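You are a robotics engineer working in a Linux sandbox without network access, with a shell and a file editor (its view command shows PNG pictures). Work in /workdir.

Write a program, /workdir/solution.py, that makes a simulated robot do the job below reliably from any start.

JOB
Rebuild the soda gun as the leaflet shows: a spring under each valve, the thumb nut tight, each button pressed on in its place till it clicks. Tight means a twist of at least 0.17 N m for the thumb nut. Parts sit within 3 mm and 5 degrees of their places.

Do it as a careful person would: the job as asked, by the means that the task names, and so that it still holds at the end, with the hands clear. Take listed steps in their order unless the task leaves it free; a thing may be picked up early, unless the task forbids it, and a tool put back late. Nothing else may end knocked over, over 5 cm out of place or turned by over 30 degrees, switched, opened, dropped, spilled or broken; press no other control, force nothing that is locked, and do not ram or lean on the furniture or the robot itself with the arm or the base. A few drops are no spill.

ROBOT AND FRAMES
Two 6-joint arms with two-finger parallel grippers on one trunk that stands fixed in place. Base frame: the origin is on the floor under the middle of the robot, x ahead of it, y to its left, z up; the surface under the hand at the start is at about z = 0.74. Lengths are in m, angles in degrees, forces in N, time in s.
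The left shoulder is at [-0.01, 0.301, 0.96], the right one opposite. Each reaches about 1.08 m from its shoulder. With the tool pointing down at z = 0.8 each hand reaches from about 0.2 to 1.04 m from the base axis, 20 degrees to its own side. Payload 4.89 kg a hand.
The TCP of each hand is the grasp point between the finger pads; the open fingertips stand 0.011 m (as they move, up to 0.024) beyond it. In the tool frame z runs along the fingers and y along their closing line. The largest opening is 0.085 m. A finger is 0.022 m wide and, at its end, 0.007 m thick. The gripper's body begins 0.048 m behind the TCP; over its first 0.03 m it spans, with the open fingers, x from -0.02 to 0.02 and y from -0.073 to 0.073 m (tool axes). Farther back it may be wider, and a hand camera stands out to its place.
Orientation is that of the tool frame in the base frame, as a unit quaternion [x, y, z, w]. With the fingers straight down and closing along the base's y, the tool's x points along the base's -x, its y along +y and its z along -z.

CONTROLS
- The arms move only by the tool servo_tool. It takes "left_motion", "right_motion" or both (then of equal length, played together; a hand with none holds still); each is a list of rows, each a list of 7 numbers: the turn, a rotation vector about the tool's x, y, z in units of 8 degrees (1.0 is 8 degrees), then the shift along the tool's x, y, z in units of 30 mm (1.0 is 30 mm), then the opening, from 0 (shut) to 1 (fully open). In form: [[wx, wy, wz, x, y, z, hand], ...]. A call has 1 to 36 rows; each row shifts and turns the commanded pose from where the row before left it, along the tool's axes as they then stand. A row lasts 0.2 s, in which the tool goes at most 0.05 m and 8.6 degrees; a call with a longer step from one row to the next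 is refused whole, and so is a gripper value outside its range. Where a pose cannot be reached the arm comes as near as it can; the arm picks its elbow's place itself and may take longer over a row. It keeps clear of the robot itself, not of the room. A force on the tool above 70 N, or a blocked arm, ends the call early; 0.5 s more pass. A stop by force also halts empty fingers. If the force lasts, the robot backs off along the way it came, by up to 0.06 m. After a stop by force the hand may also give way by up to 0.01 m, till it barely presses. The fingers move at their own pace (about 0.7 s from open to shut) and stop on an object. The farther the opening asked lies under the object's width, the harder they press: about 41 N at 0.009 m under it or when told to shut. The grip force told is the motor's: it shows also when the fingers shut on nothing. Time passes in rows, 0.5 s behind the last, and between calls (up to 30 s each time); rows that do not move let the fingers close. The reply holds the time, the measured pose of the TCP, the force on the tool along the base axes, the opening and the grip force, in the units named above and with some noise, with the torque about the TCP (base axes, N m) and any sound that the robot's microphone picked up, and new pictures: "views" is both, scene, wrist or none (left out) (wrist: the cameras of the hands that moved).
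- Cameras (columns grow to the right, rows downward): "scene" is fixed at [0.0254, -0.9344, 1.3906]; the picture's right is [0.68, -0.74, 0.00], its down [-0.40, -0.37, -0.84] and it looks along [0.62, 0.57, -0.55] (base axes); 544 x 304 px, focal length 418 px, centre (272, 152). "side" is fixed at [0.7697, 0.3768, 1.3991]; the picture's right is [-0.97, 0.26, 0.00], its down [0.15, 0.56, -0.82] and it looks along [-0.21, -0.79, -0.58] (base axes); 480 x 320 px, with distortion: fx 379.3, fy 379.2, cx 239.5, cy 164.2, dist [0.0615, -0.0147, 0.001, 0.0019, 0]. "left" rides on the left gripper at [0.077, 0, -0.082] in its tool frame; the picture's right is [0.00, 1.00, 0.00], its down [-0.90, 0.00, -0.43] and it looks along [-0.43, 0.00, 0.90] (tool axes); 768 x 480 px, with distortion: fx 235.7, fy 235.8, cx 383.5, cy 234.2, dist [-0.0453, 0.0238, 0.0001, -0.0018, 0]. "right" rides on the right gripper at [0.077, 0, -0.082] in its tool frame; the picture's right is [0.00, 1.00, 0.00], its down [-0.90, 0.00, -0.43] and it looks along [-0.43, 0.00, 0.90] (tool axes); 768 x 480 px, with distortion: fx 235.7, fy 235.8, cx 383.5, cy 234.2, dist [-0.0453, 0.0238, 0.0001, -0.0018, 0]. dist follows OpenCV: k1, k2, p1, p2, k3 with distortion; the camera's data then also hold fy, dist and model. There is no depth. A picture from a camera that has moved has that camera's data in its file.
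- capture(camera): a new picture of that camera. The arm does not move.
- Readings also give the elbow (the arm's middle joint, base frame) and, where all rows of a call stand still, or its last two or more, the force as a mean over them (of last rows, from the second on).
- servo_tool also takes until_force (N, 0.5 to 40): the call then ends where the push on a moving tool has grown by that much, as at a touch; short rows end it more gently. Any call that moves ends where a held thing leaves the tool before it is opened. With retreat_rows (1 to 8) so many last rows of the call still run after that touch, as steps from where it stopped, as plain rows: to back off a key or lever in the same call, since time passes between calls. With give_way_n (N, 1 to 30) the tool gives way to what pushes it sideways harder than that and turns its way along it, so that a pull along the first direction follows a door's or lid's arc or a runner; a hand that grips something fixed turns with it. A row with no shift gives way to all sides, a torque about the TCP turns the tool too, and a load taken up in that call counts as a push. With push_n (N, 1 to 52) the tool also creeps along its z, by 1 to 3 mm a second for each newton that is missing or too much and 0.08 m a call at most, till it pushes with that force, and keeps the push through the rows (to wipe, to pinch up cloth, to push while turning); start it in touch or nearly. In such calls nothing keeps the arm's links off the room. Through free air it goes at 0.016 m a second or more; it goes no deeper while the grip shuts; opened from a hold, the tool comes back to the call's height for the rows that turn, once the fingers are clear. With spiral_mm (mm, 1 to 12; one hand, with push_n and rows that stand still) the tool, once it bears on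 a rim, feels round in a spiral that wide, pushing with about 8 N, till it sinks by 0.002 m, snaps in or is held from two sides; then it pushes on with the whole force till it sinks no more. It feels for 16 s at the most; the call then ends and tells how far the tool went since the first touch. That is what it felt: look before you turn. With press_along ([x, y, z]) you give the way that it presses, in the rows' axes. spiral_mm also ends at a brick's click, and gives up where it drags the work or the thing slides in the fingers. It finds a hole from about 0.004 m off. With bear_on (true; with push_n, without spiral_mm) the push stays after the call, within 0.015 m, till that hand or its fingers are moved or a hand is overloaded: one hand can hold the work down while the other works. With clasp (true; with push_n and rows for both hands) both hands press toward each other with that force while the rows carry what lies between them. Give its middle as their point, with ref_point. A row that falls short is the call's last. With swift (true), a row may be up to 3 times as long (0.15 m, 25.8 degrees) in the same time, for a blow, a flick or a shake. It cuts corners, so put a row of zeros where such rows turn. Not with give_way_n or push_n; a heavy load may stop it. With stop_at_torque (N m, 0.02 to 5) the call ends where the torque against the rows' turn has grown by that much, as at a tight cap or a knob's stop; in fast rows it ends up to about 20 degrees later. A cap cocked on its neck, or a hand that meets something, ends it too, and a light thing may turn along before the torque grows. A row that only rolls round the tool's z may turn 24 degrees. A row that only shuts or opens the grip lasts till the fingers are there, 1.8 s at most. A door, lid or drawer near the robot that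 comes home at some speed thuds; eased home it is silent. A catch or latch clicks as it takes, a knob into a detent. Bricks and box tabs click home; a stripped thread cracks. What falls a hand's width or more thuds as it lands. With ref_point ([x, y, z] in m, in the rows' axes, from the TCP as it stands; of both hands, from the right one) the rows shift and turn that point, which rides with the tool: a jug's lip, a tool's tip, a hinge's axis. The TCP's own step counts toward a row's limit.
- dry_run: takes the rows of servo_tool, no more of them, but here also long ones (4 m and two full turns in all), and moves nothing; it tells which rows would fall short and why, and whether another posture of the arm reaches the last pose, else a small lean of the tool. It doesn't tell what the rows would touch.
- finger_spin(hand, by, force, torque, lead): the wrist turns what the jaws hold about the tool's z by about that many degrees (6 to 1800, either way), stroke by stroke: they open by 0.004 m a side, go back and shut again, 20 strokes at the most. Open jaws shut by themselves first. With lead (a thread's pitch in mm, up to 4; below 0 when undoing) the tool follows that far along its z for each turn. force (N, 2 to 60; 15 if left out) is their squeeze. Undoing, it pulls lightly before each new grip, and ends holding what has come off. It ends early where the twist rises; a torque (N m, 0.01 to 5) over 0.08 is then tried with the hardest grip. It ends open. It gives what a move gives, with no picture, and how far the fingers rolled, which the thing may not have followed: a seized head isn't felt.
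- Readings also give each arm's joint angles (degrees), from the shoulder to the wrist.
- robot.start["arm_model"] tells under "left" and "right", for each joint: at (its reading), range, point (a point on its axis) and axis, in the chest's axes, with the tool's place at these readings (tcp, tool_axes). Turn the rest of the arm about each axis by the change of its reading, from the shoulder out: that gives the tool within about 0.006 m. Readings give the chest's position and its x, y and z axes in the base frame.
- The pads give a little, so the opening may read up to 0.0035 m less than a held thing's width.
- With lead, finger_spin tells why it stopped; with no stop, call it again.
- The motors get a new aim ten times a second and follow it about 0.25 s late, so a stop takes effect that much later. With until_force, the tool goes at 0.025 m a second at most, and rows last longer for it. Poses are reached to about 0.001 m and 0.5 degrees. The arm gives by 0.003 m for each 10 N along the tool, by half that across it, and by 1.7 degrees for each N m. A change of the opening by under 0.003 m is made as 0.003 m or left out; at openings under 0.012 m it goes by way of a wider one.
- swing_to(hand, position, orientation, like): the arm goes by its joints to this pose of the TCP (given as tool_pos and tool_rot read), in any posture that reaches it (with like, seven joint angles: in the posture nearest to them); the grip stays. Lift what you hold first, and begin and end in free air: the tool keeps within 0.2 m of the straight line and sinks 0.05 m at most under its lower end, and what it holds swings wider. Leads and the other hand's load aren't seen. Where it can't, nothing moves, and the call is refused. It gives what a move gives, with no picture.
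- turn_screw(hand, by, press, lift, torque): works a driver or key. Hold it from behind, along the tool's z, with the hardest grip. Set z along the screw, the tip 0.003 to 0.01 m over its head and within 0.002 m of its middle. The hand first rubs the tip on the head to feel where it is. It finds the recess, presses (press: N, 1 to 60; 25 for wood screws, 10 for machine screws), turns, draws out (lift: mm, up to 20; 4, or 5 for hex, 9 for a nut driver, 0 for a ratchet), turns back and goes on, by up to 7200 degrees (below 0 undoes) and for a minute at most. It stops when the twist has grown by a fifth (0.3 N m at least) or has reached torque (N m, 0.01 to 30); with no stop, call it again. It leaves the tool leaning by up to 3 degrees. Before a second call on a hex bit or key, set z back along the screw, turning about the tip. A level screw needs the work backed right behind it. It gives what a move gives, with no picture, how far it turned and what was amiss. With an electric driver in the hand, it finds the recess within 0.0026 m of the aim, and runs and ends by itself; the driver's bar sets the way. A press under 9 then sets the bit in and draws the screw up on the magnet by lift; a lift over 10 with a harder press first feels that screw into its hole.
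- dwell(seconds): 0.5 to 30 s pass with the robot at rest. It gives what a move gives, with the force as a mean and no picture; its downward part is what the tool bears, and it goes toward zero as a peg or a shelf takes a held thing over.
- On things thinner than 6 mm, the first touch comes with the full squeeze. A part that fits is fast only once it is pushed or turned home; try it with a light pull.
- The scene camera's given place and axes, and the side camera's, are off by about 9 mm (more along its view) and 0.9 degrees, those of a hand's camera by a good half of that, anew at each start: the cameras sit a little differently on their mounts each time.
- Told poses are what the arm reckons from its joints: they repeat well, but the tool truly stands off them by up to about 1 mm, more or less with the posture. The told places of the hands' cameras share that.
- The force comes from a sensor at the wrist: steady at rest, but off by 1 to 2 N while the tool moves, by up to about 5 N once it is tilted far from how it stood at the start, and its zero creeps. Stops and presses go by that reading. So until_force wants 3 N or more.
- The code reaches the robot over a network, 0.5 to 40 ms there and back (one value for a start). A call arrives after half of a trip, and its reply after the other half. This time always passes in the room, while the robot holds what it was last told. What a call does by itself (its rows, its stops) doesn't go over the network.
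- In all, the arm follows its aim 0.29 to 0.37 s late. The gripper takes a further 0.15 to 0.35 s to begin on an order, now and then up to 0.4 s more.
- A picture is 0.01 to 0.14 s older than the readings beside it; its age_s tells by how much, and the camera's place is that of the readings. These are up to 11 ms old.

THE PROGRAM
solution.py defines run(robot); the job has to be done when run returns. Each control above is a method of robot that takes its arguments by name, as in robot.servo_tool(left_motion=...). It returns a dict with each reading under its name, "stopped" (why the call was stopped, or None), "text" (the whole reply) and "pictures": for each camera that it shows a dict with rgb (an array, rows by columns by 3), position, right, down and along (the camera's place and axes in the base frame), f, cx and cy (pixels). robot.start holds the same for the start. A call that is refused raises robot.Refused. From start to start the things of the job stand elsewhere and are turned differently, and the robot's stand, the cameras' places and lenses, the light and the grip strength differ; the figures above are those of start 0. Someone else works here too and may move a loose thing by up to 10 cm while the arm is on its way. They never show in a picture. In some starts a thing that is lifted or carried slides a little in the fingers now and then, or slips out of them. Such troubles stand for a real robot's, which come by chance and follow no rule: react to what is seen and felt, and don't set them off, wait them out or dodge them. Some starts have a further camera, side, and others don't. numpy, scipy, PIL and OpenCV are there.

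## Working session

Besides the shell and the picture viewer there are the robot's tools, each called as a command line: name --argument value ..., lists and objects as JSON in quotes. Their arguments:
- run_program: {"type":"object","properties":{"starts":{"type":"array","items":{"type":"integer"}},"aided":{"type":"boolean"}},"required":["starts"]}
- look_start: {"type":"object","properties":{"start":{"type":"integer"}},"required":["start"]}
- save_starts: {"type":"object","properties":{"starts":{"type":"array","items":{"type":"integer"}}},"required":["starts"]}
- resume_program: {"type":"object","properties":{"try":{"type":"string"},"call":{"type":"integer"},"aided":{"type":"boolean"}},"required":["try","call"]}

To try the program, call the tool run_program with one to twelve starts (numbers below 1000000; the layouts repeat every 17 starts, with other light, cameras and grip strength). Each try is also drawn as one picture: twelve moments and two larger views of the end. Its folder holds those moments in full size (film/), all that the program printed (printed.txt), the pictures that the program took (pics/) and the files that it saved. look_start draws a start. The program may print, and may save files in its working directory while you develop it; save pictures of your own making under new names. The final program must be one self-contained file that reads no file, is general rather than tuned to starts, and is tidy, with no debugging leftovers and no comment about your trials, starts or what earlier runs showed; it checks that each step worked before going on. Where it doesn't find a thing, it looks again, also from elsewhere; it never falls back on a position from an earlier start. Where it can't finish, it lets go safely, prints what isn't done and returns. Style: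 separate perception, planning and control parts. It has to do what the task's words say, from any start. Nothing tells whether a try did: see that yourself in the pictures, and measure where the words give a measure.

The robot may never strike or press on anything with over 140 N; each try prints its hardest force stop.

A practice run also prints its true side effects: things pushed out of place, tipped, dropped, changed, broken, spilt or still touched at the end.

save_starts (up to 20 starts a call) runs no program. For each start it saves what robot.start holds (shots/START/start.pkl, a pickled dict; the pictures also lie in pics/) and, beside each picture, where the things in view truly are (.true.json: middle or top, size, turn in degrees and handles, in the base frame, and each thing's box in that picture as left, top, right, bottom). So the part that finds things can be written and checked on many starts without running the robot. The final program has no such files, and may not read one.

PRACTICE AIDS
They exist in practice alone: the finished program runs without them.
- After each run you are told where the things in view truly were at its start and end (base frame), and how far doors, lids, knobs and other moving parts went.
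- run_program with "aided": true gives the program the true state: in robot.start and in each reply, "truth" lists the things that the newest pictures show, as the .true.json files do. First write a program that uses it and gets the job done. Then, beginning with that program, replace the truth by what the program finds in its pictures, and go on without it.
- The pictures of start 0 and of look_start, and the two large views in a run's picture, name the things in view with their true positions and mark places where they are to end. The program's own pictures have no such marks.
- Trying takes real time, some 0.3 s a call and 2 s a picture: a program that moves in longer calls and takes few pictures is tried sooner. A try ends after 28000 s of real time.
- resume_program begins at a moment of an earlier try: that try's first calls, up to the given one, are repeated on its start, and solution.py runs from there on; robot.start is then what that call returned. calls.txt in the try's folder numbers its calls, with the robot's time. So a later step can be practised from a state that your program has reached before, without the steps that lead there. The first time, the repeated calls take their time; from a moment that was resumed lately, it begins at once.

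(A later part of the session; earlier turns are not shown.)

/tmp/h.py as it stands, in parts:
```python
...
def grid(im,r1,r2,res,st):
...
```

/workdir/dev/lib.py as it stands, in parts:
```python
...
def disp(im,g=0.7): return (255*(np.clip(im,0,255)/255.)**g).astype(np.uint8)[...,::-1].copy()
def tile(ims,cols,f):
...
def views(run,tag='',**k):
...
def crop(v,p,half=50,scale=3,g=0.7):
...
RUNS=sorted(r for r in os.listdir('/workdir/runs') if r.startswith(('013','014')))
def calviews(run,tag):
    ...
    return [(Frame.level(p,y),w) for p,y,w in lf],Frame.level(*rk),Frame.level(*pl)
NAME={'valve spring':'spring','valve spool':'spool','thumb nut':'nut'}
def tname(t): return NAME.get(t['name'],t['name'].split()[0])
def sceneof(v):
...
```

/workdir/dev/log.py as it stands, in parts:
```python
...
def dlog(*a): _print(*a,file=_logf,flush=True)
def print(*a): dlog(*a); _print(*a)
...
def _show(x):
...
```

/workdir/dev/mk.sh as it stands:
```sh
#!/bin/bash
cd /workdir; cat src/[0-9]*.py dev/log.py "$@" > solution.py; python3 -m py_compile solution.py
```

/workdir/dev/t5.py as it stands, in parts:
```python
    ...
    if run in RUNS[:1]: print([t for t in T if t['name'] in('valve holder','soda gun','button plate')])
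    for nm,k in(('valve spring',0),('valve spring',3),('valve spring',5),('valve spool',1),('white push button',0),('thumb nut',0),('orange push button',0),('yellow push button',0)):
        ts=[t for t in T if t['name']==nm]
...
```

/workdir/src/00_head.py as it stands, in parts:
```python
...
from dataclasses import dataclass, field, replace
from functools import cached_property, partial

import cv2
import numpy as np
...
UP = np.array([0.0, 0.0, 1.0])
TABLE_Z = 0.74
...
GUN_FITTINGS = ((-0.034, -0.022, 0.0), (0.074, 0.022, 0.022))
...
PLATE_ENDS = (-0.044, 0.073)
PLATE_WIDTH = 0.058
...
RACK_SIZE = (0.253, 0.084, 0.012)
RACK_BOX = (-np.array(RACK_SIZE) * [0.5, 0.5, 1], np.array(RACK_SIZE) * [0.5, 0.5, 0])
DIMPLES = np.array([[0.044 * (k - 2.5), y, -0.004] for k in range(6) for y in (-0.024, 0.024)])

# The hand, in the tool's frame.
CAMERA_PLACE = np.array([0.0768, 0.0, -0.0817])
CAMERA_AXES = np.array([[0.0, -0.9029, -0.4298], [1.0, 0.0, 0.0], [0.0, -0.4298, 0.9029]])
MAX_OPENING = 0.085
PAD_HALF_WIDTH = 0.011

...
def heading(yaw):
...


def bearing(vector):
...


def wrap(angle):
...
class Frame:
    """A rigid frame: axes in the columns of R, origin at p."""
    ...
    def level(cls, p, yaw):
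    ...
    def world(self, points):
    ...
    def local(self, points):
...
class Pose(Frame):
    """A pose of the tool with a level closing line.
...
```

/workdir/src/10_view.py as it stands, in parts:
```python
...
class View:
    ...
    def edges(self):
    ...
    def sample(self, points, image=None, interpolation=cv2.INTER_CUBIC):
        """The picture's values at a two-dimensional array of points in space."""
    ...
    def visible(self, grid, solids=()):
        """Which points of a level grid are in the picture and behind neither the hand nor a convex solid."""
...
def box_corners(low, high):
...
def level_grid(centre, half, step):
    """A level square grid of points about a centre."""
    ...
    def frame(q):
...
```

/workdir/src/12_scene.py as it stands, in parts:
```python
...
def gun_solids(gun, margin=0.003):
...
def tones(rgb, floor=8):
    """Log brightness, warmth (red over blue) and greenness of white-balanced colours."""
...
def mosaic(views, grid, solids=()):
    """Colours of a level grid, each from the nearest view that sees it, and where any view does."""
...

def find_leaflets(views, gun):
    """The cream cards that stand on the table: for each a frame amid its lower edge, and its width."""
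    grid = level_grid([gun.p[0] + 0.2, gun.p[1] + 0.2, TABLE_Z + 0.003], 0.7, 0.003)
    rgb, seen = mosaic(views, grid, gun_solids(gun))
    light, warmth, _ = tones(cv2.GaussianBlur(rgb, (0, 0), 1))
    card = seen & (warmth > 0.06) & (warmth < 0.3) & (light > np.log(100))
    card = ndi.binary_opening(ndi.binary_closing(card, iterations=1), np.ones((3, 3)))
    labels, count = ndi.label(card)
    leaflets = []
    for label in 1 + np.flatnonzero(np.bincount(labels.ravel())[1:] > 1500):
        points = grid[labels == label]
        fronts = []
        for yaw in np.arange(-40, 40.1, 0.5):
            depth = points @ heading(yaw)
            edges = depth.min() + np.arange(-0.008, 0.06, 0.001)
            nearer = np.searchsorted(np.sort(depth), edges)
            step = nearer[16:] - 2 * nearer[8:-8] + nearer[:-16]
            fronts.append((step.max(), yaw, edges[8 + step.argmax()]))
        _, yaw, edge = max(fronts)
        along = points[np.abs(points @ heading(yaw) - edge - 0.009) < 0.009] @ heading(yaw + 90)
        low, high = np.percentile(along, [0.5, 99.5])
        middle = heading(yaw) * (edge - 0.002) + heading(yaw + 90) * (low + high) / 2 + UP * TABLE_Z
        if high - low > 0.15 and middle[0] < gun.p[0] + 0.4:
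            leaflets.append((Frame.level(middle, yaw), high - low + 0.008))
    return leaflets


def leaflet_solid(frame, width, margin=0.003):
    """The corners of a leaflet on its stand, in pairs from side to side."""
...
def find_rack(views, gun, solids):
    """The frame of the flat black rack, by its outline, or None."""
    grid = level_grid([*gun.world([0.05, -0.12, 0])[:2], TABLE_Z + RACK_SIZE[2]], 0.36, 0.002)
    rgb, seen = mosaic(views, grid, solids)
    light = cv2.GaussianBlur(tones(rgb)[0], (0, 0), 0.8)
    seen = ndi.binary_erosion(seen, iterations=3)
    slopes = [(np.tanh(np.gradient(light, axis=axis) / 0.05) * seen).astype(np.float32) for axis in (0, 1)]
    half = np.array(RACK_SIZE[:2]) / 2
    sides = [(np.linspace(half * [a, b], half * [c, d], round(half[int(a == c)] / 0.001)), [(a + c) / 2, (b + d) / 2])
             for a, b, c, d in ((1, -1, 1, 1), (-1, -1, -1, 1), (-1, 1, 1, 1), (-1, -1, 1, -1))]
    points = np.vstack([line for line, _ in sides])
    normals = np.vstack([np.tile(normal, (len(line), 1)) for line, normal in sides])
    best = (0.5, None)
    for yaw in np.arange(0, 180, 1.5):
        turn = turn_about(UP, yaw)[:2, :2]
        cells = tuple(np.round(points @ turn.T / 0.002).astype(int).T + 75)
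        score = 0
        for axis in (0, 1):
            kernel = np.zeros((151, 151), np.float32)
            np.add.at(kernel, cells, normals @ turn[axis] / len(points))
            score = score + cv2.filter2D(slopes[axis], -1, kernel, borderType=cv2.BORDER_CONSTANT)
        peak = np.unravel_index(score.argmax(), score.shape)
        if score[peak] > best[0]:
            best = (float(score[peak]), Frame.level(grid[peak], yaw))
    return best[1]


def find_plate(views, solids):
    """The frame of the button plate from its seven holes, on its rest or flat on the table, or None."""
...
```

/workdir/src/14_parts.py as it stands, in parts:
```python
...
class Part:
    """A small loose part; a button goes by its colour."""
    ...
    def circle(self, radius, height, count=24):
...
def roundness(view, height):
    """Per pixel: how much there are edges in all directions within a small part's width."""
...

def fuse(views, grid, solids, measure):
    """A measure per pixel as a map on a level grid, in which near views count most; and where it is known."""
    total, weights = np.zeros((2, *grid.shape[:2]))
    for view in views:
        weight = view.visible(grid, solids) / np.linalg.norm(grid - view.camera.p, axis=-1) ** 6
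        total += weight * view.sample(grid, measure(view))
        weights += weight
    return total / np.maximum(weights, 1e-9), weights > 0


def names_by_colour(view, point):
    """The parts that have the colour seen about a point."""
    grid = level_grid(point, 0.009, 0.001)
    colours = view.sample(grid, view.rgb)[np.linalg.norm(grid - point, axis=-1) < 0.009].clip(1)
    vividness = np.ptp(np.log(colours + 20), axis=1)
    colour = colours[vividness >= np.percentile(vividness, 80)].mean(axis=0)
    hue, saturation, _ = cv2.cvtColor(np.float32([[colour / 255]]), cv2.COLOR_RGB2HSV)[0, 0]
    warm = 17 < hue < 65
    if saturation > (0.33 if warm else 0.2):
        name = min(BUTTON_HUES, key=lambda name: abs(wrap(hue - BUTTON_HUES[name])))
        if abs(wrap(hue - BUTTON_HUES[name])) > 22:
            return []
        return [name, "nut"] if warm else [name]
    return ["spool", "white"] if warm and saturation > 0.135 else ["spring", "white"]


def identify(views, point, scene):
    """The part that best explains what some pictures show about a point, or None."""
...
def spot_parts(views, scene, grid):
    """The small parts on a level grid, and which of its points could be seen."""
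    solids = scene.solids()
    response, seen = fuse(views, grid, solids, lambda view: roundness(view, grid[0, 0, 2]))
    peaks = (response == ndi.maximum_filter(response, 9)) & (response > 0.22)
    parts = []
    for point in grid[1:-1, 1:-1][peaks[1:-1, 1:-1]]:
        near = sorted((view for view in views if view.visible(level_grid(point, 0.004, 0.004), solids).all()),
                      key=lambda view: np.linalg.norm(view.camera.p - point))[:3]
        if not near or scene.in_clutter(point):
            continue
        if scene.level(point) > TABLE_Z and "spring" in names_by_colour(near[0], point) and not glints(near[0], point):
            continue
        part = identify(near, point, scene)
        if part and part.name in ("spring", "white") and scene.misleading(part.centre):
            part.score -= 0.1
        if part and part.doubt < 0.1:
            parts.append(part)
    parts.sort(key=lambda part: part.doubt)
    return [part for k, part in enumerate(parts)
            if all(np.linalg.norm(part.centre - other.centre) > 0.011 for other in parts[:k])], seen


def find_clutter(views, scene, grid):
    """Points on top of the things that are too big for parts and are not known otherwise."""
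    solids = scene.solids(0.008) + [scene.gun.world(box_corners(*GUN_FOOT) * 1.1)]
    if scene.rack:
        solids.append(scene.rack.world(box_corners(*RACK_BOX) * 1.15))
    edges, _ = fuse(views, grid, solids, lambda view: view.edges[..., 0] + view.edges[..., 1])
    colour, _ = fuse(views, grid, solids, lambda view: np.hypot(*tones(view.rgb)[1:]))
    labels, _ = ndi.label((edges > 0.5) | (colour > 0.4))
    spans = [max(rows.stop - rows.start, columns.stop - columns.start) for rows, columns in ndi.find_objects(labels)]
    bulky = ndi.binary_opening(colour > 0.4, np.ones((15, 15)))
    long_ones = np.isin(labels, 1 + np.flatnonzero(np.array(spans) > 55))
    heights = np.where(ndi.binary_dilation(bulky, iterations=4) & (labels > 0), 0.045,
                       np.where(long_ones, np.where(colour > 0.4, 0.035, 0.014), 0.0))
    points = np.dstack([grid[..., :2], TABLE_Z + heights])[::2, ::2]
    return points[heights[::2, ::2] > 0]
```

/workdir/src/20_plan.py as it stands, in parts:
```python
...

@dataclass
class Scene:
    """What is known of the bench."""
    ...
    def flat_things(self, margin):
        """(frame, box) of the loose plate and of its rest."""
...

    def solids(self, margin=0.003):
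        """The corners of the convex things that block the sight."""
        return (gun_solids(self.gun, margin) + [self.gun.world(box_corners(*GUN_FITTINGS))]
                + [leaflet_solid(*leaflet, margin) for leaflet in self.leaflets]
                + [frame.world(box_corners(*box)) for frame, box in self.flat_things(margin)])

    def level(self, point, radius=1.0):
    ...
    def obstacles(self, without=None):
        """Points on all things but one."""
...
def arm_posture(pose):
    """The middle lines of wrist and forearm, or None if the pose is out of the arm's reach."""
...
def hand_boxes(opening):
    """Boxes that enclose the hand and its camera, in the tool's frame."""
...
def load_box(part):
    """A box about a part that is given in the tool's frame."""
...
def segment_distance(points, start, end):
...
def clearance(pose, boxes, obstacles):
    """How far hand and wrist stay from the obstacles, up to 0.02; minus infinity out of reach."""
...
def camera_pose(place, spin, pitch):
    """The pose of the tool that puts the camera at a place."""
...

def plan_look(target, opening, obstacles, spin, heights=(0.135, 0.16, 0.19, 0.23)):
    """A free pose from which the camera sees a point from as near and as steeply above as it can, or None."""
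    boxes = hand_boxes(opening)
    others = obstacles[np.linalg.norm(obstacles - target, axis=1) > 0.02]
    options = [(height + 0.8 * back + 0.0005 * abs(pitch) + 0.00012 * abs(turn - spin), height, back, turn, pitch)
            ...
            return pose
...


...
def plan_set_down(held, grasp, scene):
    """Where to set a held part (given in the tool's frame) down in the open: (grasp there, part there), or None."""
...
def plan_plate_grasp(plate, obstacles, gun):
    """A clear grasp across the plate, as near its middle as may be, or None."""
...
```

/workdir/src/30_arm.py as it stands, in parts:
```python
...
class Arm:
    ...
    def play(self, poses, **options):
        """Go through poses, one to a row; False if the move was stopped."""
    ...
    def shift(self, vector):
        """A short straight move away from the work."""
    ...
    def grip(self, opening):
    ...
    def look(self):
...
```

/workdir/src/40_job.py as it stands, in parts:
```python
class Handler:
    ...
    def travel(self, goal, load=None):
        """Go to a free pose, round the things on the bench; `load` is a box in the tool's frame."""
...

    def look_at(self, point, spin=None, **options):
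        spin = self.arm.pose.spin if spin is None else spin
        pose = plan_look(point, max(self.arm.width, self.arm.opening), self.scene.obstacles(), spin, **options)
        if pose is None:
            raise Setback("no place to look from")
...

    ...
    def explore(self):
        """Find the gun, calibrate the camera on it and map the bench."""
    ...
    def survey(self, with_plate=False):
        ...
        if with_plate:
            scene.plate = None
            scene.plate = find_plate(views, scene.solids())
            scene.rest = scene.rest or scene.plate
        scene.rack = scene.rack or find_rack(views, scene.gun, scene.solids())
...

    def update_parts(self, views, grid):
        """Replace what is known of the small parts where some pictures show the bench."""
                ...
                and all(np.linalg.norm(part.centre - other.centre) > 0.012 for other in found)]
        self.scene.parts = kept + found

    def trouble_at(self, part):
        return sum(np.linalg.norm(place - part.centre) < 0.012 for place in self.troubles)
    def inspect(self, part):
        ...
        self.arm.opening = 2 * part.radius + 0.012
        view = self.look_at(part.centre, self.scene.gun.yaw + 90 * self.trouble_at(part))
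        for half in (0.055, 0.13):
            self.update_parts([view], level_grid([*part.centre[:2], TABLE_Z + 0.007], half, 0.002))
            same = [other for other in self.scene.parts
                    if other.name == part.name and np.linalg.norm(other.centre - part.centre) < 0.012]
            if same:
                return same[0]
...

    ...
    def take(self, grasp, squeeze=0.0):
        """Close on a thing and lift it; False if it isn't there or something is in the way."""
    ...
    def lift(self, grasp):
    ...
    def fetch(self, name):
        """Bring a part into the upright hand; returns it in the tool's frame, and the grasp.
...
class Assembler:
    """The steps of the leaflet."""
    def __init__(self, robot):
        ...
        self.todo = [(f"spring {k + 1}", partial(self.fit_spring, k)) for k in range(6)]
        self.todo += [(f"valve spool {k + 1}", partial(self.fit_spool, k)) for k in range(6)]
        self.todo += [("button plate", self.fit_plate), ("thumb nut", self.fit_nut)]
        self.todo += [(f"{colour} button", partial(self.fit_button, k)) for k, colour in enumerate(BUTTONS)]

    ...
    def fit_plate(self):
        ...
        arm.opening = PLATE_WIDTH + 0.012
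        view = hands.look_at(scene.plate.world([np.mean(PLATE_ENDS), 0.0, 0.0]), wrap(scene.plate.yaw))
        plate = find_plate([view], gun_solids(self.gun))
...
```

View /workdir/pics/a.png

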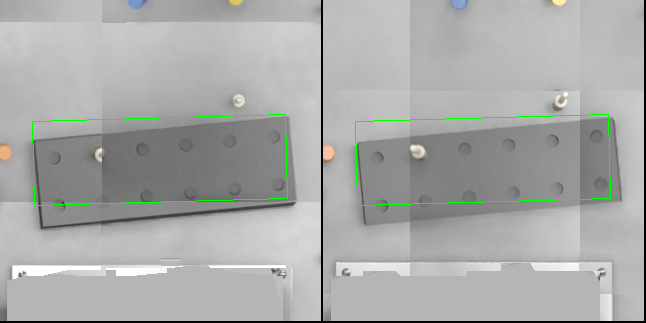

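```bash
cd /workdir; python3 - <<'E'
import re
f='src/12_scene.py'; s=open(f).read()
old=s[s.index("    rgb, seen = mosaic(views, grid, solids)\n    light = cv2.GaussianBlur(tones(rgb)[0], (0, 0), 0.8)"):s.index("    half = np.array(RACK_SIZE[:2]) / 2")]
new='''
    def slope(view, axis):
        light = cv2.GaussianBlur(np.log(view.sample(grid).clip(0) + 8), (0, 0), 0.8)
        return np.tanh(np.gradient(light, axis=axis) / 0.1)

    slopes = [fuse(views, grid, solids, partial(slope, axis=axis))[0] for axis in (0, 1)]
'''
s=s.replace(old,new).replace("best = (0.5, None)\n    for yaw in np.arange(0, 180, 1.5):","best = (0.3, None)\n    for yaw in np.arange(0, 180, 1.0):")
s=s.replace("    return best[1]\n\n\ndef find_plate","    global dbg; dbg=best[0]\n    return best[1]\n\n\ndef find_plate")
fuse='''def fuse(views, grid, solids, measure):
    """The mean of each view's map of a level grid, in which near views count most; and where it is known."""
    total, weights = np.zeros((2, *grid.shape[:2]))
    for view in views:
        weight = view.visible(grid, solids) / np.linalg.norm(grid - view.camera.p, axis=-1) ** 6
        total += weight * measure(view)
        weights += weight
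    return total / np.maximum(weights, 1e-9), weights > 0


'''
s=s.replace("def find_leaflets",fuse+"def find_leaflets")
open(f,'w').write("\n\n"+s.lstrip("\n"))
f='src/14_parts.py'; s=open(f).read()
s=s[:s.index("def fuse(")]+s[s.index("def names_by_colour"):]
s=s.replace("lambda view: roundness(view, grid[0, 0, 2]))","lambda view: view.sample(grid, roundness(view, grid[0, 0, 2])))")
s=s.replace("lambda view: view.edges[..., 0] + view.edges[..., 1])","lambda view: view.sample(grid, view.edges[..., 0] + view.edges[..., 1]))")
s=s.replace("lambda view: np.hypot(*tones(view.rgb)[1:]))","lambda view: view.sample(grid, np.hypot(*tones(view.rgb)[1:])))")
open(f,'w').write(s)
E
cat > dev/u4.py <<'E'
exec(open('/workdir/dev/lib.py').read())
import time
ims=[]
def sets():
    for r in RUNS:
        vs,gun=calviews(r,'surv'); yield r,vs[:9],gun
    for r in ('015_start3','016_start0','016_start1','016_start4','016_start5'):
        vs=views(r,'survey')[:9]; yield r,vs,sceneof(vs[0]).gun
for r,vs,gun in sets():
    t=time.time(); rk=find_rack(vs,gun,gun_solids(gun)); print(r,len(vs),'%.2f %.1fs'%(dbg,time.time()-t),end=' | ')
    g=level_grid(np.zeros(3),0.14,0.001)[80:-80]; g=rk.world(g[...,[1,0,2]])
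    im=disp(mosaic(vs,g,[])[0],0.5)
    cv2.rectangle(im,(140-126,60-42),(140+126,60+42),(0,255,0))
    for d in DIMPLES: cv2.circle(im,(int(140+d[0]*1000),int(60+d[1]*1000)),1,(0,0,255),-1)
    ims.append(im)
tile(ims,4,'pics/a.png')
E
python3 dev/u4.py
```

```text
013_start1020 9 0.67 3.7s | 013_start1021 9 0.67 3.7s | 013_start1022 9 0.68 3.7s | 013_start1023 9 0.68 3.1s | 013_start1024 9 0.58 4.0s | 013_start1025 9 0.45 4.0s | 014_start1026 9 0.46 3.9s | 014_start1027 9 0.39 3.6s | 014_start1028 9 0.45 3.9s | 014_start1029 9 0.66 4.0s | 014_start1030 9 0.68 4.3s | 014_start1031 9 0.68 3.9s | 014_start1032 9 0.39 4.0s | 014_start1033 9 0.42 4.3s | 014_start1034 9 0.67 4.0s | 014_start1035 9 0.68 3.8s | 014_start1036 9 0.44 3.6s | 015_start3 9 0.67 2.9s | 016_start0 9 0.70 3.9s | 016_start1 9 0.68 4.2s | 016_start4 9 0.45 4.1s | 016_start5 9 0.67 3.9s | 
```

View /workdir/pics/a.png

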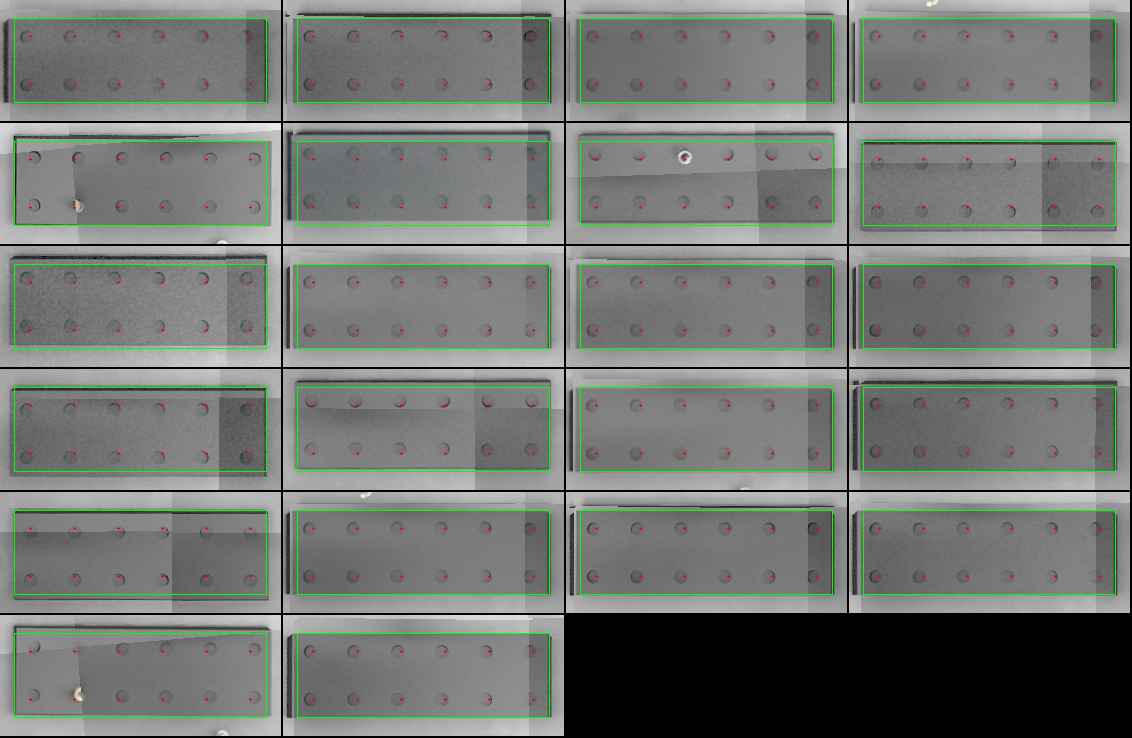

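```bash
cd /workdir; python3 - <<'E'
f='src/12_scene.py'; s=open(f).read()
s=s.replace("    global dbg; dbg=best[0]\n    return best[1]\n",'''    return best[1] and refit_rack(views, best[1], solids)


def refit_rack(views, rack, solids):
    """The rack's frame, made exact by the rims of its dimples."""
    grid = level_grid(rack.p, 0.14, 0.001)
    edges, _ = fuse(views, grid, solids, lambda view: ndi.gaussian_gradient_magnitude(view.sample(grid), 0.8))
    rims = np.array([dimple + DIMPLE_RADIUS * heading(angle) for dimple in DIMPLES for angle in range(0, 360, 20)])

    def strength(frame):
        cells = (frame.world(rims) - grid[0, 0])[:, :2] / 0.001
        return np.sqrt(ndi.map_coordinates(edges, cells.T, order=1)).mean()

    places = level_grid(rack.p, 0.007, 0.001).reshape(-1, 3)
    return max((Frame.level(place, rack.yaw + turn) for place in places for turn in np.arange(-3, 3.1, 0.5)),
               key=strength)
''').replace("best = (0.3, None)\n    for yaw in np.arange(0, 180, 1.0):","best = (0.25, None)\n    for yaw in np.arange(0, 180, 1.5):")
open(f,'w').write(s)
f='src/00_head.py'; s=open(f).read()
s=s.replace("for y in (-0.024, 0.024)])\n","for y in (-0.024, 0.024)])\nDIMPLE_RADIUS = 0.0063\n")
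open(f,'w').write(s)
E
sed -i "s/'%.2f %.1fs'%(dbg,time.time()-t)/'%.1fs'%(time.time()-t)/" dev/u4.py; python3 dev/u4.py >/dev/null
```

```text
(no output)
```

View /workdir/pics/a.png

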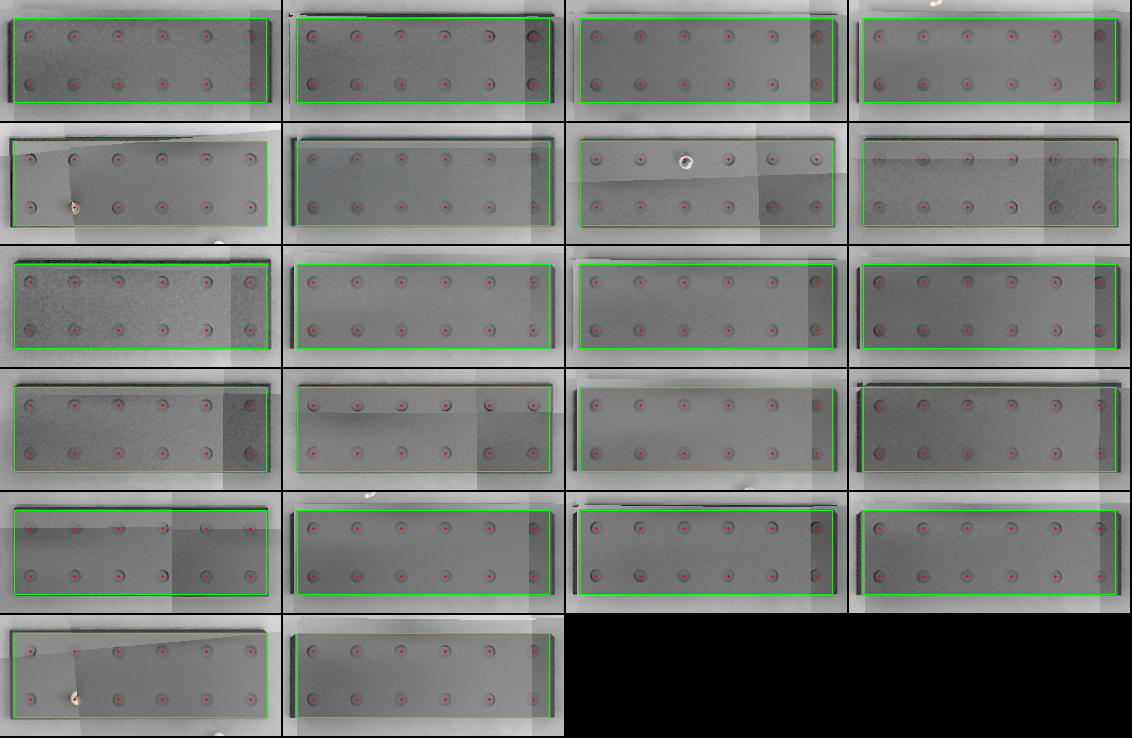

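```bash
cd /workdir; python3 - <<'E'
f='src/20_plan.py'; s=open(f).read()
a=s.index("def plan_look("); b=s.index("@dataclass\nclass Grasp")
s=s[:a]+'''def plan_look(target, size, opening, obstacles, spin, slant=0):
    """A free pose from which the camera sees a thing of some size from near by, or None.

    As far as may be it looks toward the bearing `spin`, and `slant` off the vertical.
    """
    def cost(option):
        distance, lean, turn, pitch = option
        aside = 0.00012 * abs(turn) + (0.002 * abs(wrap(turn)) if slant else 0.0)
        return distance + 0.0022 * abs(lean - slant) + 0.0005 * abs(pitch) + aside

    boxes = hand_boxes(opening)
    others = obstacles[np.linalg.norm(obstacles - target, axis=1) > size]
    options = product((0.135, 0.16, 0.19, 0.23, 0.28), (0, 8, 18, 28, 40, 50), range(-360, 361, 30), (0, 20, -20, -40))
    for distance, lean, turn, pitch in sorted(options, key=cost):
        spread = np.degrees(np.arctan(size / distance))
        if not FREE_SIGHT[0] + spread < lean + pitch < FREE_SIGHT[1] - spread:
            continue
        camera = target + distance * (UP * np.cos(np.radians(lean)) - heading(spin + turn) * np.sin(np.radians(lean)))
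        pose = camera_pose(camera, spin + turn, pitch)
        if (pose.p[2] > TABLE_Z + 0.06 and arm_posture(pose) is not None
                and segment_distance(others, target, camera) > 0.011 and clearance(pose, boxes, obstacles) > 0.012):
            return pose
    return None


'''+s[b:]
s=s.replace('''    def solids(self, margin=0.003):
        """The corners of the convex things that block the sight."""
        return (gun_solids(self.gun, margin) + [self.gun.world(box_corners(*GUN_FITTINGS))]
                + [leaflet_solid(*leaflet, margin) for leaflet in self.leaflets]
                + [frame.world(box_corners(*box)) for frame, box in self.flat_things(margin)])
''','''    def tall_solids(self, margin=0.003):
        return (gun_solids(self.gun, margin) + [self.gun.world(box_corners(*GUN_FITTINGS))]
                + [leaflet_solid(*leaflet, margin) for leaflet in self.leaflets])

    def solids(self, margin=0.003):
        """The corners of the convex things that block the sight."""
        return self.tall_solids(margin) + [frame.world(box_corners(*box)) for frame, box in self.flat_things(margin)]
''')
open(f,'w').write(s)
f='src/00_head.py'; s=open(f).read()
s=s.replace("from functools import cached_property, partial\n","from functools import cached_property, partial\nfrom itertools import product\n")
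s=s.replace("MAX_OPENING = 0.085\n","FREE_SIGHT = (-17.0, 30.0)      # from the picture's edge to the fingertips, off the tool's z\nMAX_OPENING = 0.085\n")
open(f,'w').write(s)
f='src/40_job.py'; s=open(f).read()
s=s.replace('''    def look_at(self, point, spin=None, **options):
        spin = self.arm.pose.spin if spin is None else spin
        pose = plan_look(point, max(self.arm.width, self.arm.opening), self.scene.obstacles(), spin, **options)
''','''    def look_at(self, point, spin, size=0.02, slant=0):
        pose = plan_look(point, size, max(self.arm.width, self.arm.opening), self.scene.obstacles(), spin, slant)
''')
s=s.replace('''            scene.plate = None
            scene.plate = find_plate(views, scene.solids())
''','''            scene.plate = find_plate(views, scene.tall_solids())
''')
s=s.replace('''        view = self.look_at(part.centre, self.scene.gun.yaw + 90 * self.trouble_at(part))
        for half in (0.055, 0.13):
            self.update_parts([view], level_grid([*part.centre[:2], TABLE_Z + 0.007], half, 0.002))
            same = [other for other in self.scene.parts
                    if other.name == part.name and np.linalg.norm(other.centre - part.centre) < 0.012]
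''','''        view = self.look_at(part.centre, self.scene.gun.yaw + 90 * self.trouble_at(part))
        for half in (0.055, 0.13):
            found = self.update_parts([view], level_grid([*part.centre[:2], TABLE_Z + 0.007], half, 0.002))
            same = [other for other in found
                    if other.name == part.name and np.linalg.norm(other.centre - part.centre) < 0.012]
''').replace("        self.scene.parts = kept + found\n","        self.scene.parts = kept + found\n        return found\n")
s=s.replace("0.0, 0.0]), wrap(scene.plate.yaw))","0.0, 0.0]), wrap(scene.plate.yaw), 0.052)")
open(f,'w').write(s)
E
cat > dev/x1.py <<'E'

def _run(robot):
    A=Assembler(robot); H=A.hands; arm=A.arm; H.explore(); sc=H.scene; rng=np.random.default_rng(1)
    TN={'spring':'valve spring','spool':'valve spool','nut':'thumb nut'}
    def datalook(p,spin,slant,size=0.02):
        try: return H.look_at(p,spin,size,slant)
        except Setback as e: dlog('nolook',e)
    def near(name,p):
        ts=[t for t in robot.truth or [] if t['name']==TN.get(name,name+' push button') and not any(np.linalg.norm(np.array(t['centre'])-q.centre)<0.004 for q in sc.parts)]
        return min(ts,key=lambda t:np.linalg.norm(np.array(t['centre'])-p),default=None)
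    done=[]
    for name,pitch in [('spring',0),('white',50),('red',0),('spring',30),('blue',40),('yellow',50),('nut',50),('green',0),('orange',30),('spring',50),('spool',0),('white',0),('white',30)]:
      try:
        H.troubles=[p for p in done if name=='spring']*4
        held,grasp=H.fetch(name)
        there,part=plan_set_down(held,grasp,sc)
        H.travel(Pose(there.pose.p+UP*0.11,there.pose.spin,pitch),load_box(held))
        arm.grip(0.04); arm.play([arm.pose]*6)
        v=arm.look(); t=near(name,there.pose.p)
        if t is None:
            H.travel(Pose(there.pose.p+UP*0.25,-90,0)); v=arm.look(); t=near(name,there.pose.p)
        if t is None: print(name,'lost'); continue
        v=datalook(np.array(t['centre']),-90,0); t=near(name,np.array(t['centre'])) or t
        p=np.array(t['centre']); print(name,pitch,'rolled %.3f'%np.linalg.norm((p-there.pose.p)[:2]),'tilt',t['tilt'],'yaw',t['yaw'],'z',p[2])
        f=identify([v],p,sc); dlog('ID',_show(f))
        y=bearing(f.axis) if f and f.lying else -90
        for turn in (0,180,90): datalook(p,y+turn,40)
        sc.parts.append(f if f and f.name==name else Part(name,p,score=0.9)); done.append(p)
      except Exception as e: print(name,'EXC',repr(e)[:100])
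    arm.opening=PLATE_WIDTH+0.012
    v=H.look_at(sc.plate.world([np.mean(PLATE_ENDS),0,0]),wrap(sc.plate.yaw),0.052)
    sc.plate=find_plate([v],gun_solids(sc.gun)); grasp=plan_plate_grasp(sc.plate,sc.obstacles(without=sc.plate),sc.gun)
    H.take(grasp,0.04); H.lift(grasp); arm.shift(UP*0.07); arm.grip(0.08); arm.play([arm.pose]*6); arm.look()
    print([t for t in robot.truth if t['name']=='button plate'])
    t=[t for t in robot.truth if t['name']=='button plate'][0]
    datalook(np.array(t['centre']),0,0,0.052)
E
dev/mk.sh dev/x1.py
```

```text
(no output)
```

run_program --starts '[8]' --aided true

```text
start 8: the program ran to its end; ended at 889 s after 429 calls; force stops 0; side effects: none; picture: runs/017_start8/film.png
truly, at the start (base frame, m): valve spring middle [0.714, -0.181, 0.748], turned -105.0 degrees; valve spool middle [0.875, -0.131, 0.754], turned -113.0 degrees; valve spring middle [0.717, -0.078, 0.748], turned -59.0 degrees; valve spool middle [0.895, -0.184, 0.754], turned 72.0 degrees; valve spring middle [0.689, -0.393, 0.748], turned 107.0 degrees; valve spool middle [0.554, -0.143, 0.754], turned 31.0 degrees; valve spring middle [0.622, -0.007, 0.748], turned -44.0 degrees; valve spool middle [0.535, -0.358, 0.754], turned -19.0 degrees; valve spring middle [0.54, -0.315, 0.748], turned 153.0 degrees; valve spool middle [0.518, -0.27, 0.754], turned 163.0 degrees; valve spring middle [0.589, 0.014, 0.748], turned 73.0 degrees; valve spool middle [0.647, -0.394, 0.754], turned -146.0 degrees; button plate middle [0.782, -0.01, 0.756], turned 13.0 degrees; thumb nut middle [0.753, -0.534, 0.748], turned -170.0 degrees; white push button middle [0.826, -0.413, 0.747], turned -73.0 degrees; yellow push button middle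 [0.861, -0.273, 0.747], turned -51.0 degrees
truly, at the end (base frame, m): valve spring middle [0.714, -0.181, 0.748], turned -105.0 degrees; valve spool middle [0.875, -0.131, 0.754], turned -113.0 degrees; valve spring middle [0.717, -0.078, 0.748], turned -59.0 degrees; valve spool middle [0.895, -0.184, 0.754], turned 72.0 degrees; valve spring middle [0.591, -0.308, 0.748], turned -83.0 degrees; valve spool middle [0.554, -0.143, 0.754], turned 31.0 degrees; valve spring middle [0.622, -0.007, 0.748], turned -44.0 degrees; valve spool middle [0.531, -0.41, 0.746], turned -89.0 degrees; valve spring middle [0.49, -0.069, 0.748], turned 162.0 degrees; valve spool middle [0.518, -0.27, 0.754], turned 163.0 degrees; valve spring middle [0.721, -0.442, 0.746], turned 126.0 degrees; valve spool middle [0.647, -0.394, 0.754], turned -146.0 degrees; button plate middle [0.781, -0.011, 0.756], turned 15.0 degrees; thumb nut middle [0.713, -0.504, 0.752], turned -146.0 degrees; white push button middle [0.526, -0.231, 0.748], turned -27.0 degrees; yellow push button middle [0.427, -0.583, 0.748], turned 86.0 degrees
spring 0 rolled 0.000 tilt 0 yaw 162.0 z 0.748
white 50 rolled 0.057 tilt 87 yaw -50.0 z 0.748
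red lost
spring 30 rolled 0.162 tilt 180 yaw -83.0 z 0.748
blue lost
yellow 50 rolled 0.196 tilt 87 yaw 86.0 z 0.748
nut 50 rolled 0.059 tilt 90 yaw -146.0 z 0.752
green lost
orange lost
spring 50 rolled 0.029 tilt 90 yaw 126.0 z 0.746
spool 0 rolled 0.019 tilt 90 yaw -89.0 z 0.746
white EXC Dropped()
white 30 rolled 0.098 tilt 87 yaw -27.0 z 0.748
[{'name': 'button plate', 'centre': [0.781, -0.011, 0.756], 'size': [0.117, 0.058, 0.005], 'yaw': 15.0, 'tilt': 0, 'foot_top_z': [0.754, 0.759]}]
```

```bash
cd /workdir; grep -E '^>|^EXC|^ID|rolled|lost|left the|nolook' runs/017_start8/log.txt | grep -v plan_grasp | cut -c1-170; cat > dev/u5.py <<'E'
exec(open('/workdir/dev/lib.py').read())
vs=views('017_start8','datalook'); ims=[]
for v in vs[:-1]:
    sp=v.d['pose']; 
    ts=[t for t in v.d['truth'] if t['centre'][2]<0.79]
    cam=v.camera.p
    def off(t):
        q=v.tool.local(t['centre'])-CAMERA_PLACE; return abs(q[1])+abs(np.linalg.norm(q)-0.135)*0.3
    t=min(ts,key=off); im=crop(v,t['centre'],30,3)
    cv2.putText(im,'%s %s'%(v.name[-8:-4],t['tilt']),(2,12),0,0.45,(0,0,255)); ims.append(im)
tile(ims,8,'pics/a.png')
E
python3 dev/u5.py
```

```text
> calibrate  -> ([-0.0039  0.0044 -0.005   0.0008  0.0004  0.002 ], [ 0.7902 -0.1689  0.825 ] y-90.0, 0.1593) 2.0s
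> find_leaflets  -> (([ 0.9192 -0.2629  0.74  ] y0.0, 0.4220), ([0.9572 0.3776 0.74  ] y0.0, 0.4430)) 0.3s
> refit_plate  -> [ 0.767  -0.0143  0.7584] y13.6 0.1s
> find_plate  -> [ 0.767  -0.0143  0.7584] y13.6 5.8s
> find_rack  -> [ 0.6402 -0.165   0.752 ] y90.0 3.2s
> survey (.) -> None 26.0s
> inspect (., spring[ 0.5402 -0.3146  0.748 ] 0.55) -> spring[ 0.5399 -0.3148  0.748 ] 0.70 1.3s
> take (., Grasp([ 0.5399 -0.3148  0.7711] s-90 p0 w0.012 turn0)) -> True 0.0s
spring 0 rolled 0.000 tilt 0 yaw 162.0 z 0.748
ID spring[ 0.4903 -0.0693  0.748 ] 0.62
> inspect (., white[ 0.8264 -0.4126  0.747 ] 0.79) -> None 1.5s
> refit_plate  -> [ 0.7669 -0.0144  0.7566] y13.5 0.0s
> find_plate  -> [ 0.7669 -0.0144  0.7566] y13.5 8.8s
> survey (.) -> None 27.7s
> inspect (., white[ 0.8262 -0.4131  0.747 ] 0.76) -> white[ 0.8261 -0.4129  0.747 ] 0.73 1.2s
> take (., Grasp([ 0.8261 -0.4129  0.771 ] s-90 p0 w0.016 turn0)) -> True 0.1s
white 50 rolled 0.057 tilt 87 yaw -50.0 z 0.748
ID white[ 0.4822 -0.2161  0.748 ] axis[0.8 0.6 0. ] 0.65
> inspect (., red[ 0.5505 -0.2101  0.747 ] 0.87) -> red[ 0.55   -0.2095  0.747 ] 0.78 0.7s
> take (., Grasp([ 0.55   -0.2095  0.771 ] s-90 p0 w0.016 turn0)) -> True 0.0s
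red lost
> inspect (., spring[ 0.6896 -0.3937  0.748 ] 0.64) -> spring[ 0.689  -0.3932  0.748 ] 0.73 0.8s
> take (., Grasp([ 0.689  -0.3932  0.7711] s-90 p0 w0.012 turn0)) -> True 0.0s
spring 30 rolled 0.162 tilt 180 yaw -83.0 z 0.748
ID spring[ 0.5912 -0.3086  0.748 ] 0.78
> inspect (., blue[ 0.7014 -0.3409  0.747 ] 0.84) -> blue[ 0.7009 -0.3402  0.747 ] 0.80 0.9s
> take (., Grasp([ 0.7009 -0.3402  0.771 ] s-30 p0 w0.016 turn0)) -> False 0.1s
> inspect (., blue[ 0.7009 -0.3402  0.747 ] 0.80) -> None 1.2s
> inspect (., blue[ 0.7124 -0.3929  0.747 ] 0.85) -> blue[ 0.7126 -0.3937  0.747 ] 0.80 0.4s
> take (., Grasp([ 0.7126 -0.3937  0.771 ] s-110 p0 w0.016 turn0)) -> True 0.1s
blue lost
> inspect (., yellow[ 0.8613 -0.2735  0.747 ] 0.92) -> yellow[ 0.8611 -0.2733  0.747 ] 0.86 0.8s
> take (., Grasp([ 0.8611 -0.2733  0.771 ] s0 p0 w0.016 turn0)) -> True 0.1s
yellow 50 rolled 0.196 tilt 87 yaw 86.0 z 0.748
ID yellow[ 0.4268 -0.583   0.748 ] axis[-0.17 -0.98  0.  ] 0.71
> inspect (., nut[ 0.7538 -0.5346  0.748 ] 0.87) -> nut[ 0.753  -0.5342  0.748 ] 0.83 0.4s
> take (., Grasp([ 0.753  -0.5342  0.7687] s-90 p0 w0.025 turn0)) -> True 0.0s
nut 50 rolled 0.059 tilt 90 yaw -146.0 z 0.752
ID yellow[ 0.7194 -0.5051  0.747 ] axis[-0. -0. -1.] 0.51
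> inspect (., green[ 0.6682 -0.5161  0.747 ] 0.80) -> green[ 0.6673 -0.5154  0.747 ] 0.74 1.5s
> inspect (., green[ 0.6673 -0.5154  0.747 ] 0.74) -> green[ 0.6674 -0.5151  0.747 ] 0.81 1.0s
> take (., Grasp([ 0.6674 -0.5151  0.771 ] s-90 p0 w0.016 turn0)) -> True 0.0s
green lost
> inspect (., orange[ 0.8796 -0.2253  0.747 ] 0.82) -> orange[ 0.8799 -0.2246  0.747 ] 0.86 1.1s
> take (., Grasp([ 0.8799 -0.2246  0.771 ] s150 p0 w0.016 turn0)) -> True 0.4s
orange lost
> inspect (., spring[0.5895 0.0134 0.748 ] 0.56) -> spring[0.5888 0.0139 0.748 ] 0.73 0.8s
> take (., Grasp([0.5888 0.0139 0.7711] s-80 p0 w0.012 turn0)) -> True 0.0s
spring 50 rolled 0.029 tilt 90 yaw 126.0 z 0.746
ID spring[ 0.7199 -0.4431  0.746 ] axis[0.83 0.56 0.  ] 0.60
> inspect (., spool[ 0.2739 -0.4409  0.746 ] axis[-1.    0.05  0.  ] 0.61) -> None 4.3s
> inspect (., spool[ 0.5349 -0.3584  0.754 ] 0.76) -> spool[ 0.5347 -0.3575  0.754 ] 0.70 0.4s
> take (., Grasp([ 0.5347 -0.3575  0.781 ] s-90 p0 w0.006 turn0)) -> True 0.0s
spool 0 rolled 0.019 tilt 90 yaw -89.0 z 0.746
ID spool[ 0.5309 -0.4098  0.746 ] axis[-1.  0.  0.] 0.57
> inspect (., white[ 0.4822 -0.2161  0.748 ] axis[0.8 0.6 0. ] 0.65) -> white[ 0.4825 -0.2157  0.748 ] axis[0.8 0.6 0. ] 0.65 1.3s
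> inspect (., white[ 0.4825 -0.2157  0.748 ] axis[0.8 0.6 0. ] 0.65) -> white[ 0.4822 -0.2161  0.748 ] axis[0.8 0.6 0. ] 0.69 0.5s
> take (., Grasp([ 0.4949 -0.2066  0.767 ] s-143 p-40 w0.016 turn90)) -> True 0.1s
> set_down (., white[ 0.     -0.      0.0248] axis[ 0.77 -0.   -0.64] 0.69, Grasp([ 0.4949 -0.2066  0.767 ] s-143 p-40 w0.016 turn90)) -> None 0.1s
> inspect (., white[ 0.4502 -0.1689  0.747 ] 0.69) -> white[ 0.4507 -0.1679  0.747 ] axis[-0. -0. -1.] 0.78 0.4s
> take (., Grasp([ 0.4507 -0.1569  0.7692] s-90 p-40 w0.016 turn90)) -> True 0.0s
> set_down (., white[ 0.0059 -0.      0.024 ] 0.78, Grasp([ 0.4507 -0.1569  0.7692] s-90 p-40 w0.016 turn90)) -> None 0.1s
> inspect (., white[ 0.4502 -0.1689  0.748 ] axis[ 0.09  1.   -0.  ] 0.78) -> white[ 0.4474 -0.1721  0.748 ] axis[-0.12 -0.99  0.  ] 0.64 0.9s
> inspect (., white[ 0.4474 -0.1721  0.748 ] axis[-0.12 -0.99  0.  ] 0.64) -> white[ 0.4472 -0.1726  0.748 ] axis[-0.99  0.1   0.  ] 0.72 0.9s
> take (., Grasp([ 0.4314 -0.1709  0.767 ] s-6 p-40 w0.016 turn90)) -> True 0.0s
> set_down (., white[0.     0.     0.0248] axis[ 0.77  0.   -0.64] 0.72, Grasp([ 0.4314 -0.1709  0.767 ] s-6 p-40 w0.016 turn90)) -> None 0.1s
> inspect (., white[ 0.4502 -0.1689  0.747 ] 0.72) -> white[ 0.4508 -0.1699  0.748 ] axis[0.12 0.99 0.  ] 0.70 0.4s
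> take (., Grasp([ 0.4528 -0.1541  0.767 ] s-97 p-40 w0.016 turn90)) -> True 0.1s
  #310 servo9 {'until_force': 4.0} t633.7 p[0.4492, -0.1877, 0.7698] F[0.2, 0.3, 0.0] w0.0000 f34 {'stopped': 'stopped in row 6 (right hand): the held thing left the tool
EXC set_down Dropped 
> refit_plate  -> [ 0.767  -0.0143  0.7581] y13.5 0.1s
> find_plate  -> [ 0.767  -0.0143  0.7581] y13.5 9.3s
> survey (.) -> None 30.3s
> inspect (., white[ 0.4322 -0.1664  0.747 ] 0.67) -> white[ 0.4315 -0.1663  0.748 ] axis[0.45 0.89 0.  ] 0.66 0.5s
> take (., Grasp([ 0.4387 -0.1522  0.767 ] s-117 p-40 w0.016 turn90)) -> True 0.1s
> set_down (., white[ 0.     -0.      0.0248] axis[ 0.77  0.   -0.64] 0.66, Grasp([ 0.4387 -0.1522  0.767 ] s-117 p-40 w0.016 turn90)) -> None 0.1s
> inspect (., white[ 0.4502 -0.1689  0.747 ] 0.66) -> white[ 0.4497 -0.1694  0.747 ] axis[-0. -0. -1.] 0.77 0.4s
> take (., Grasp([ 0.4497 -0.1584  0.7692] s-90 p-40 w0.016 turn90)) -> True 0.0s
> set_down (., white[ 0.0059 -0.      0.024 ] 0.77, Grasp([ 0.4497 -0.1584  0.7692] s-90 p-40 w0.016 turn90)) -> None 0.1s
> inspect (., white[ 0.4502 -0.1689  0.748 ] axis[ 0.09  1.   -0.  ] 0.77) -> white[ 0.4476 -0.1744  0.748 ] axis[ 0.99 -0.1   0.  ] 0.64 1.2s
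> inspect (., white[ 0.4476 -0.1744  0.748 ] axis[ 0.99 -0.1   0.  ] 0.64) -> white[ 0.4477 -0.174   0.748 ] axis[0.12 0.99 0.  ] 0.70 1.1s
> take (., Grasp([ 0.4496 -0.1582  0.767 ] s-97 p-40 w0.016 turn90)) -> True 0.0s
> set_down (., white[0.     0.     0.0248] axis[ 0.77  0.   -0.64] 0.70, Grasp([ 0.4496 -0.1582  0.767 ] s-97 p-40 w0.016 turn90)) -> None 0.1s
> inspect (., white[ 0.4502 -0.1689  0.747 ] 0.70) -> None 0.9s
> refit_plate  -> [ 0.7671 -0.0139  0.7582] y13.7 0.1s
> find_plate  -> [ 0.7671 -0.0139  0.7582] y13.7 6.6s
> survey (.) -> None 25.1s
> inspect (., white[ 0.4507 -0.1686  0.747 ] 0.76) -> white[ 0.4507 -0.1689  0.747 ] 0.70 0.5s
> take (., Grasp([ 0.4507 -0.1689  0.771 ] s-90 p0 w0.016 turn0)) -> True 0.1s
white 30 rolled 0.098 tilt 87 yaw -27.0 z 0.748
ID white[ 0.5258 -0.2305  0.747 ] 0.61
> refit_plate  -> [ 0.7673 -0.0143  0.758 ] y13.5 0.0s
> find_plate  -> [ 0.7673 -0.0143  0.758 ] y13.5 0.7s
> plan_plate_grasp  -> Grasp([ 0.7814 -0.0109  0.7695] s13 p0 w0.058 turn0) 0.2s
> take (., Grasp([ 0.7814 -0.0109  0.7695] s13 p0 w0.058 turn0), 0.0400) -> True 0.0s
```

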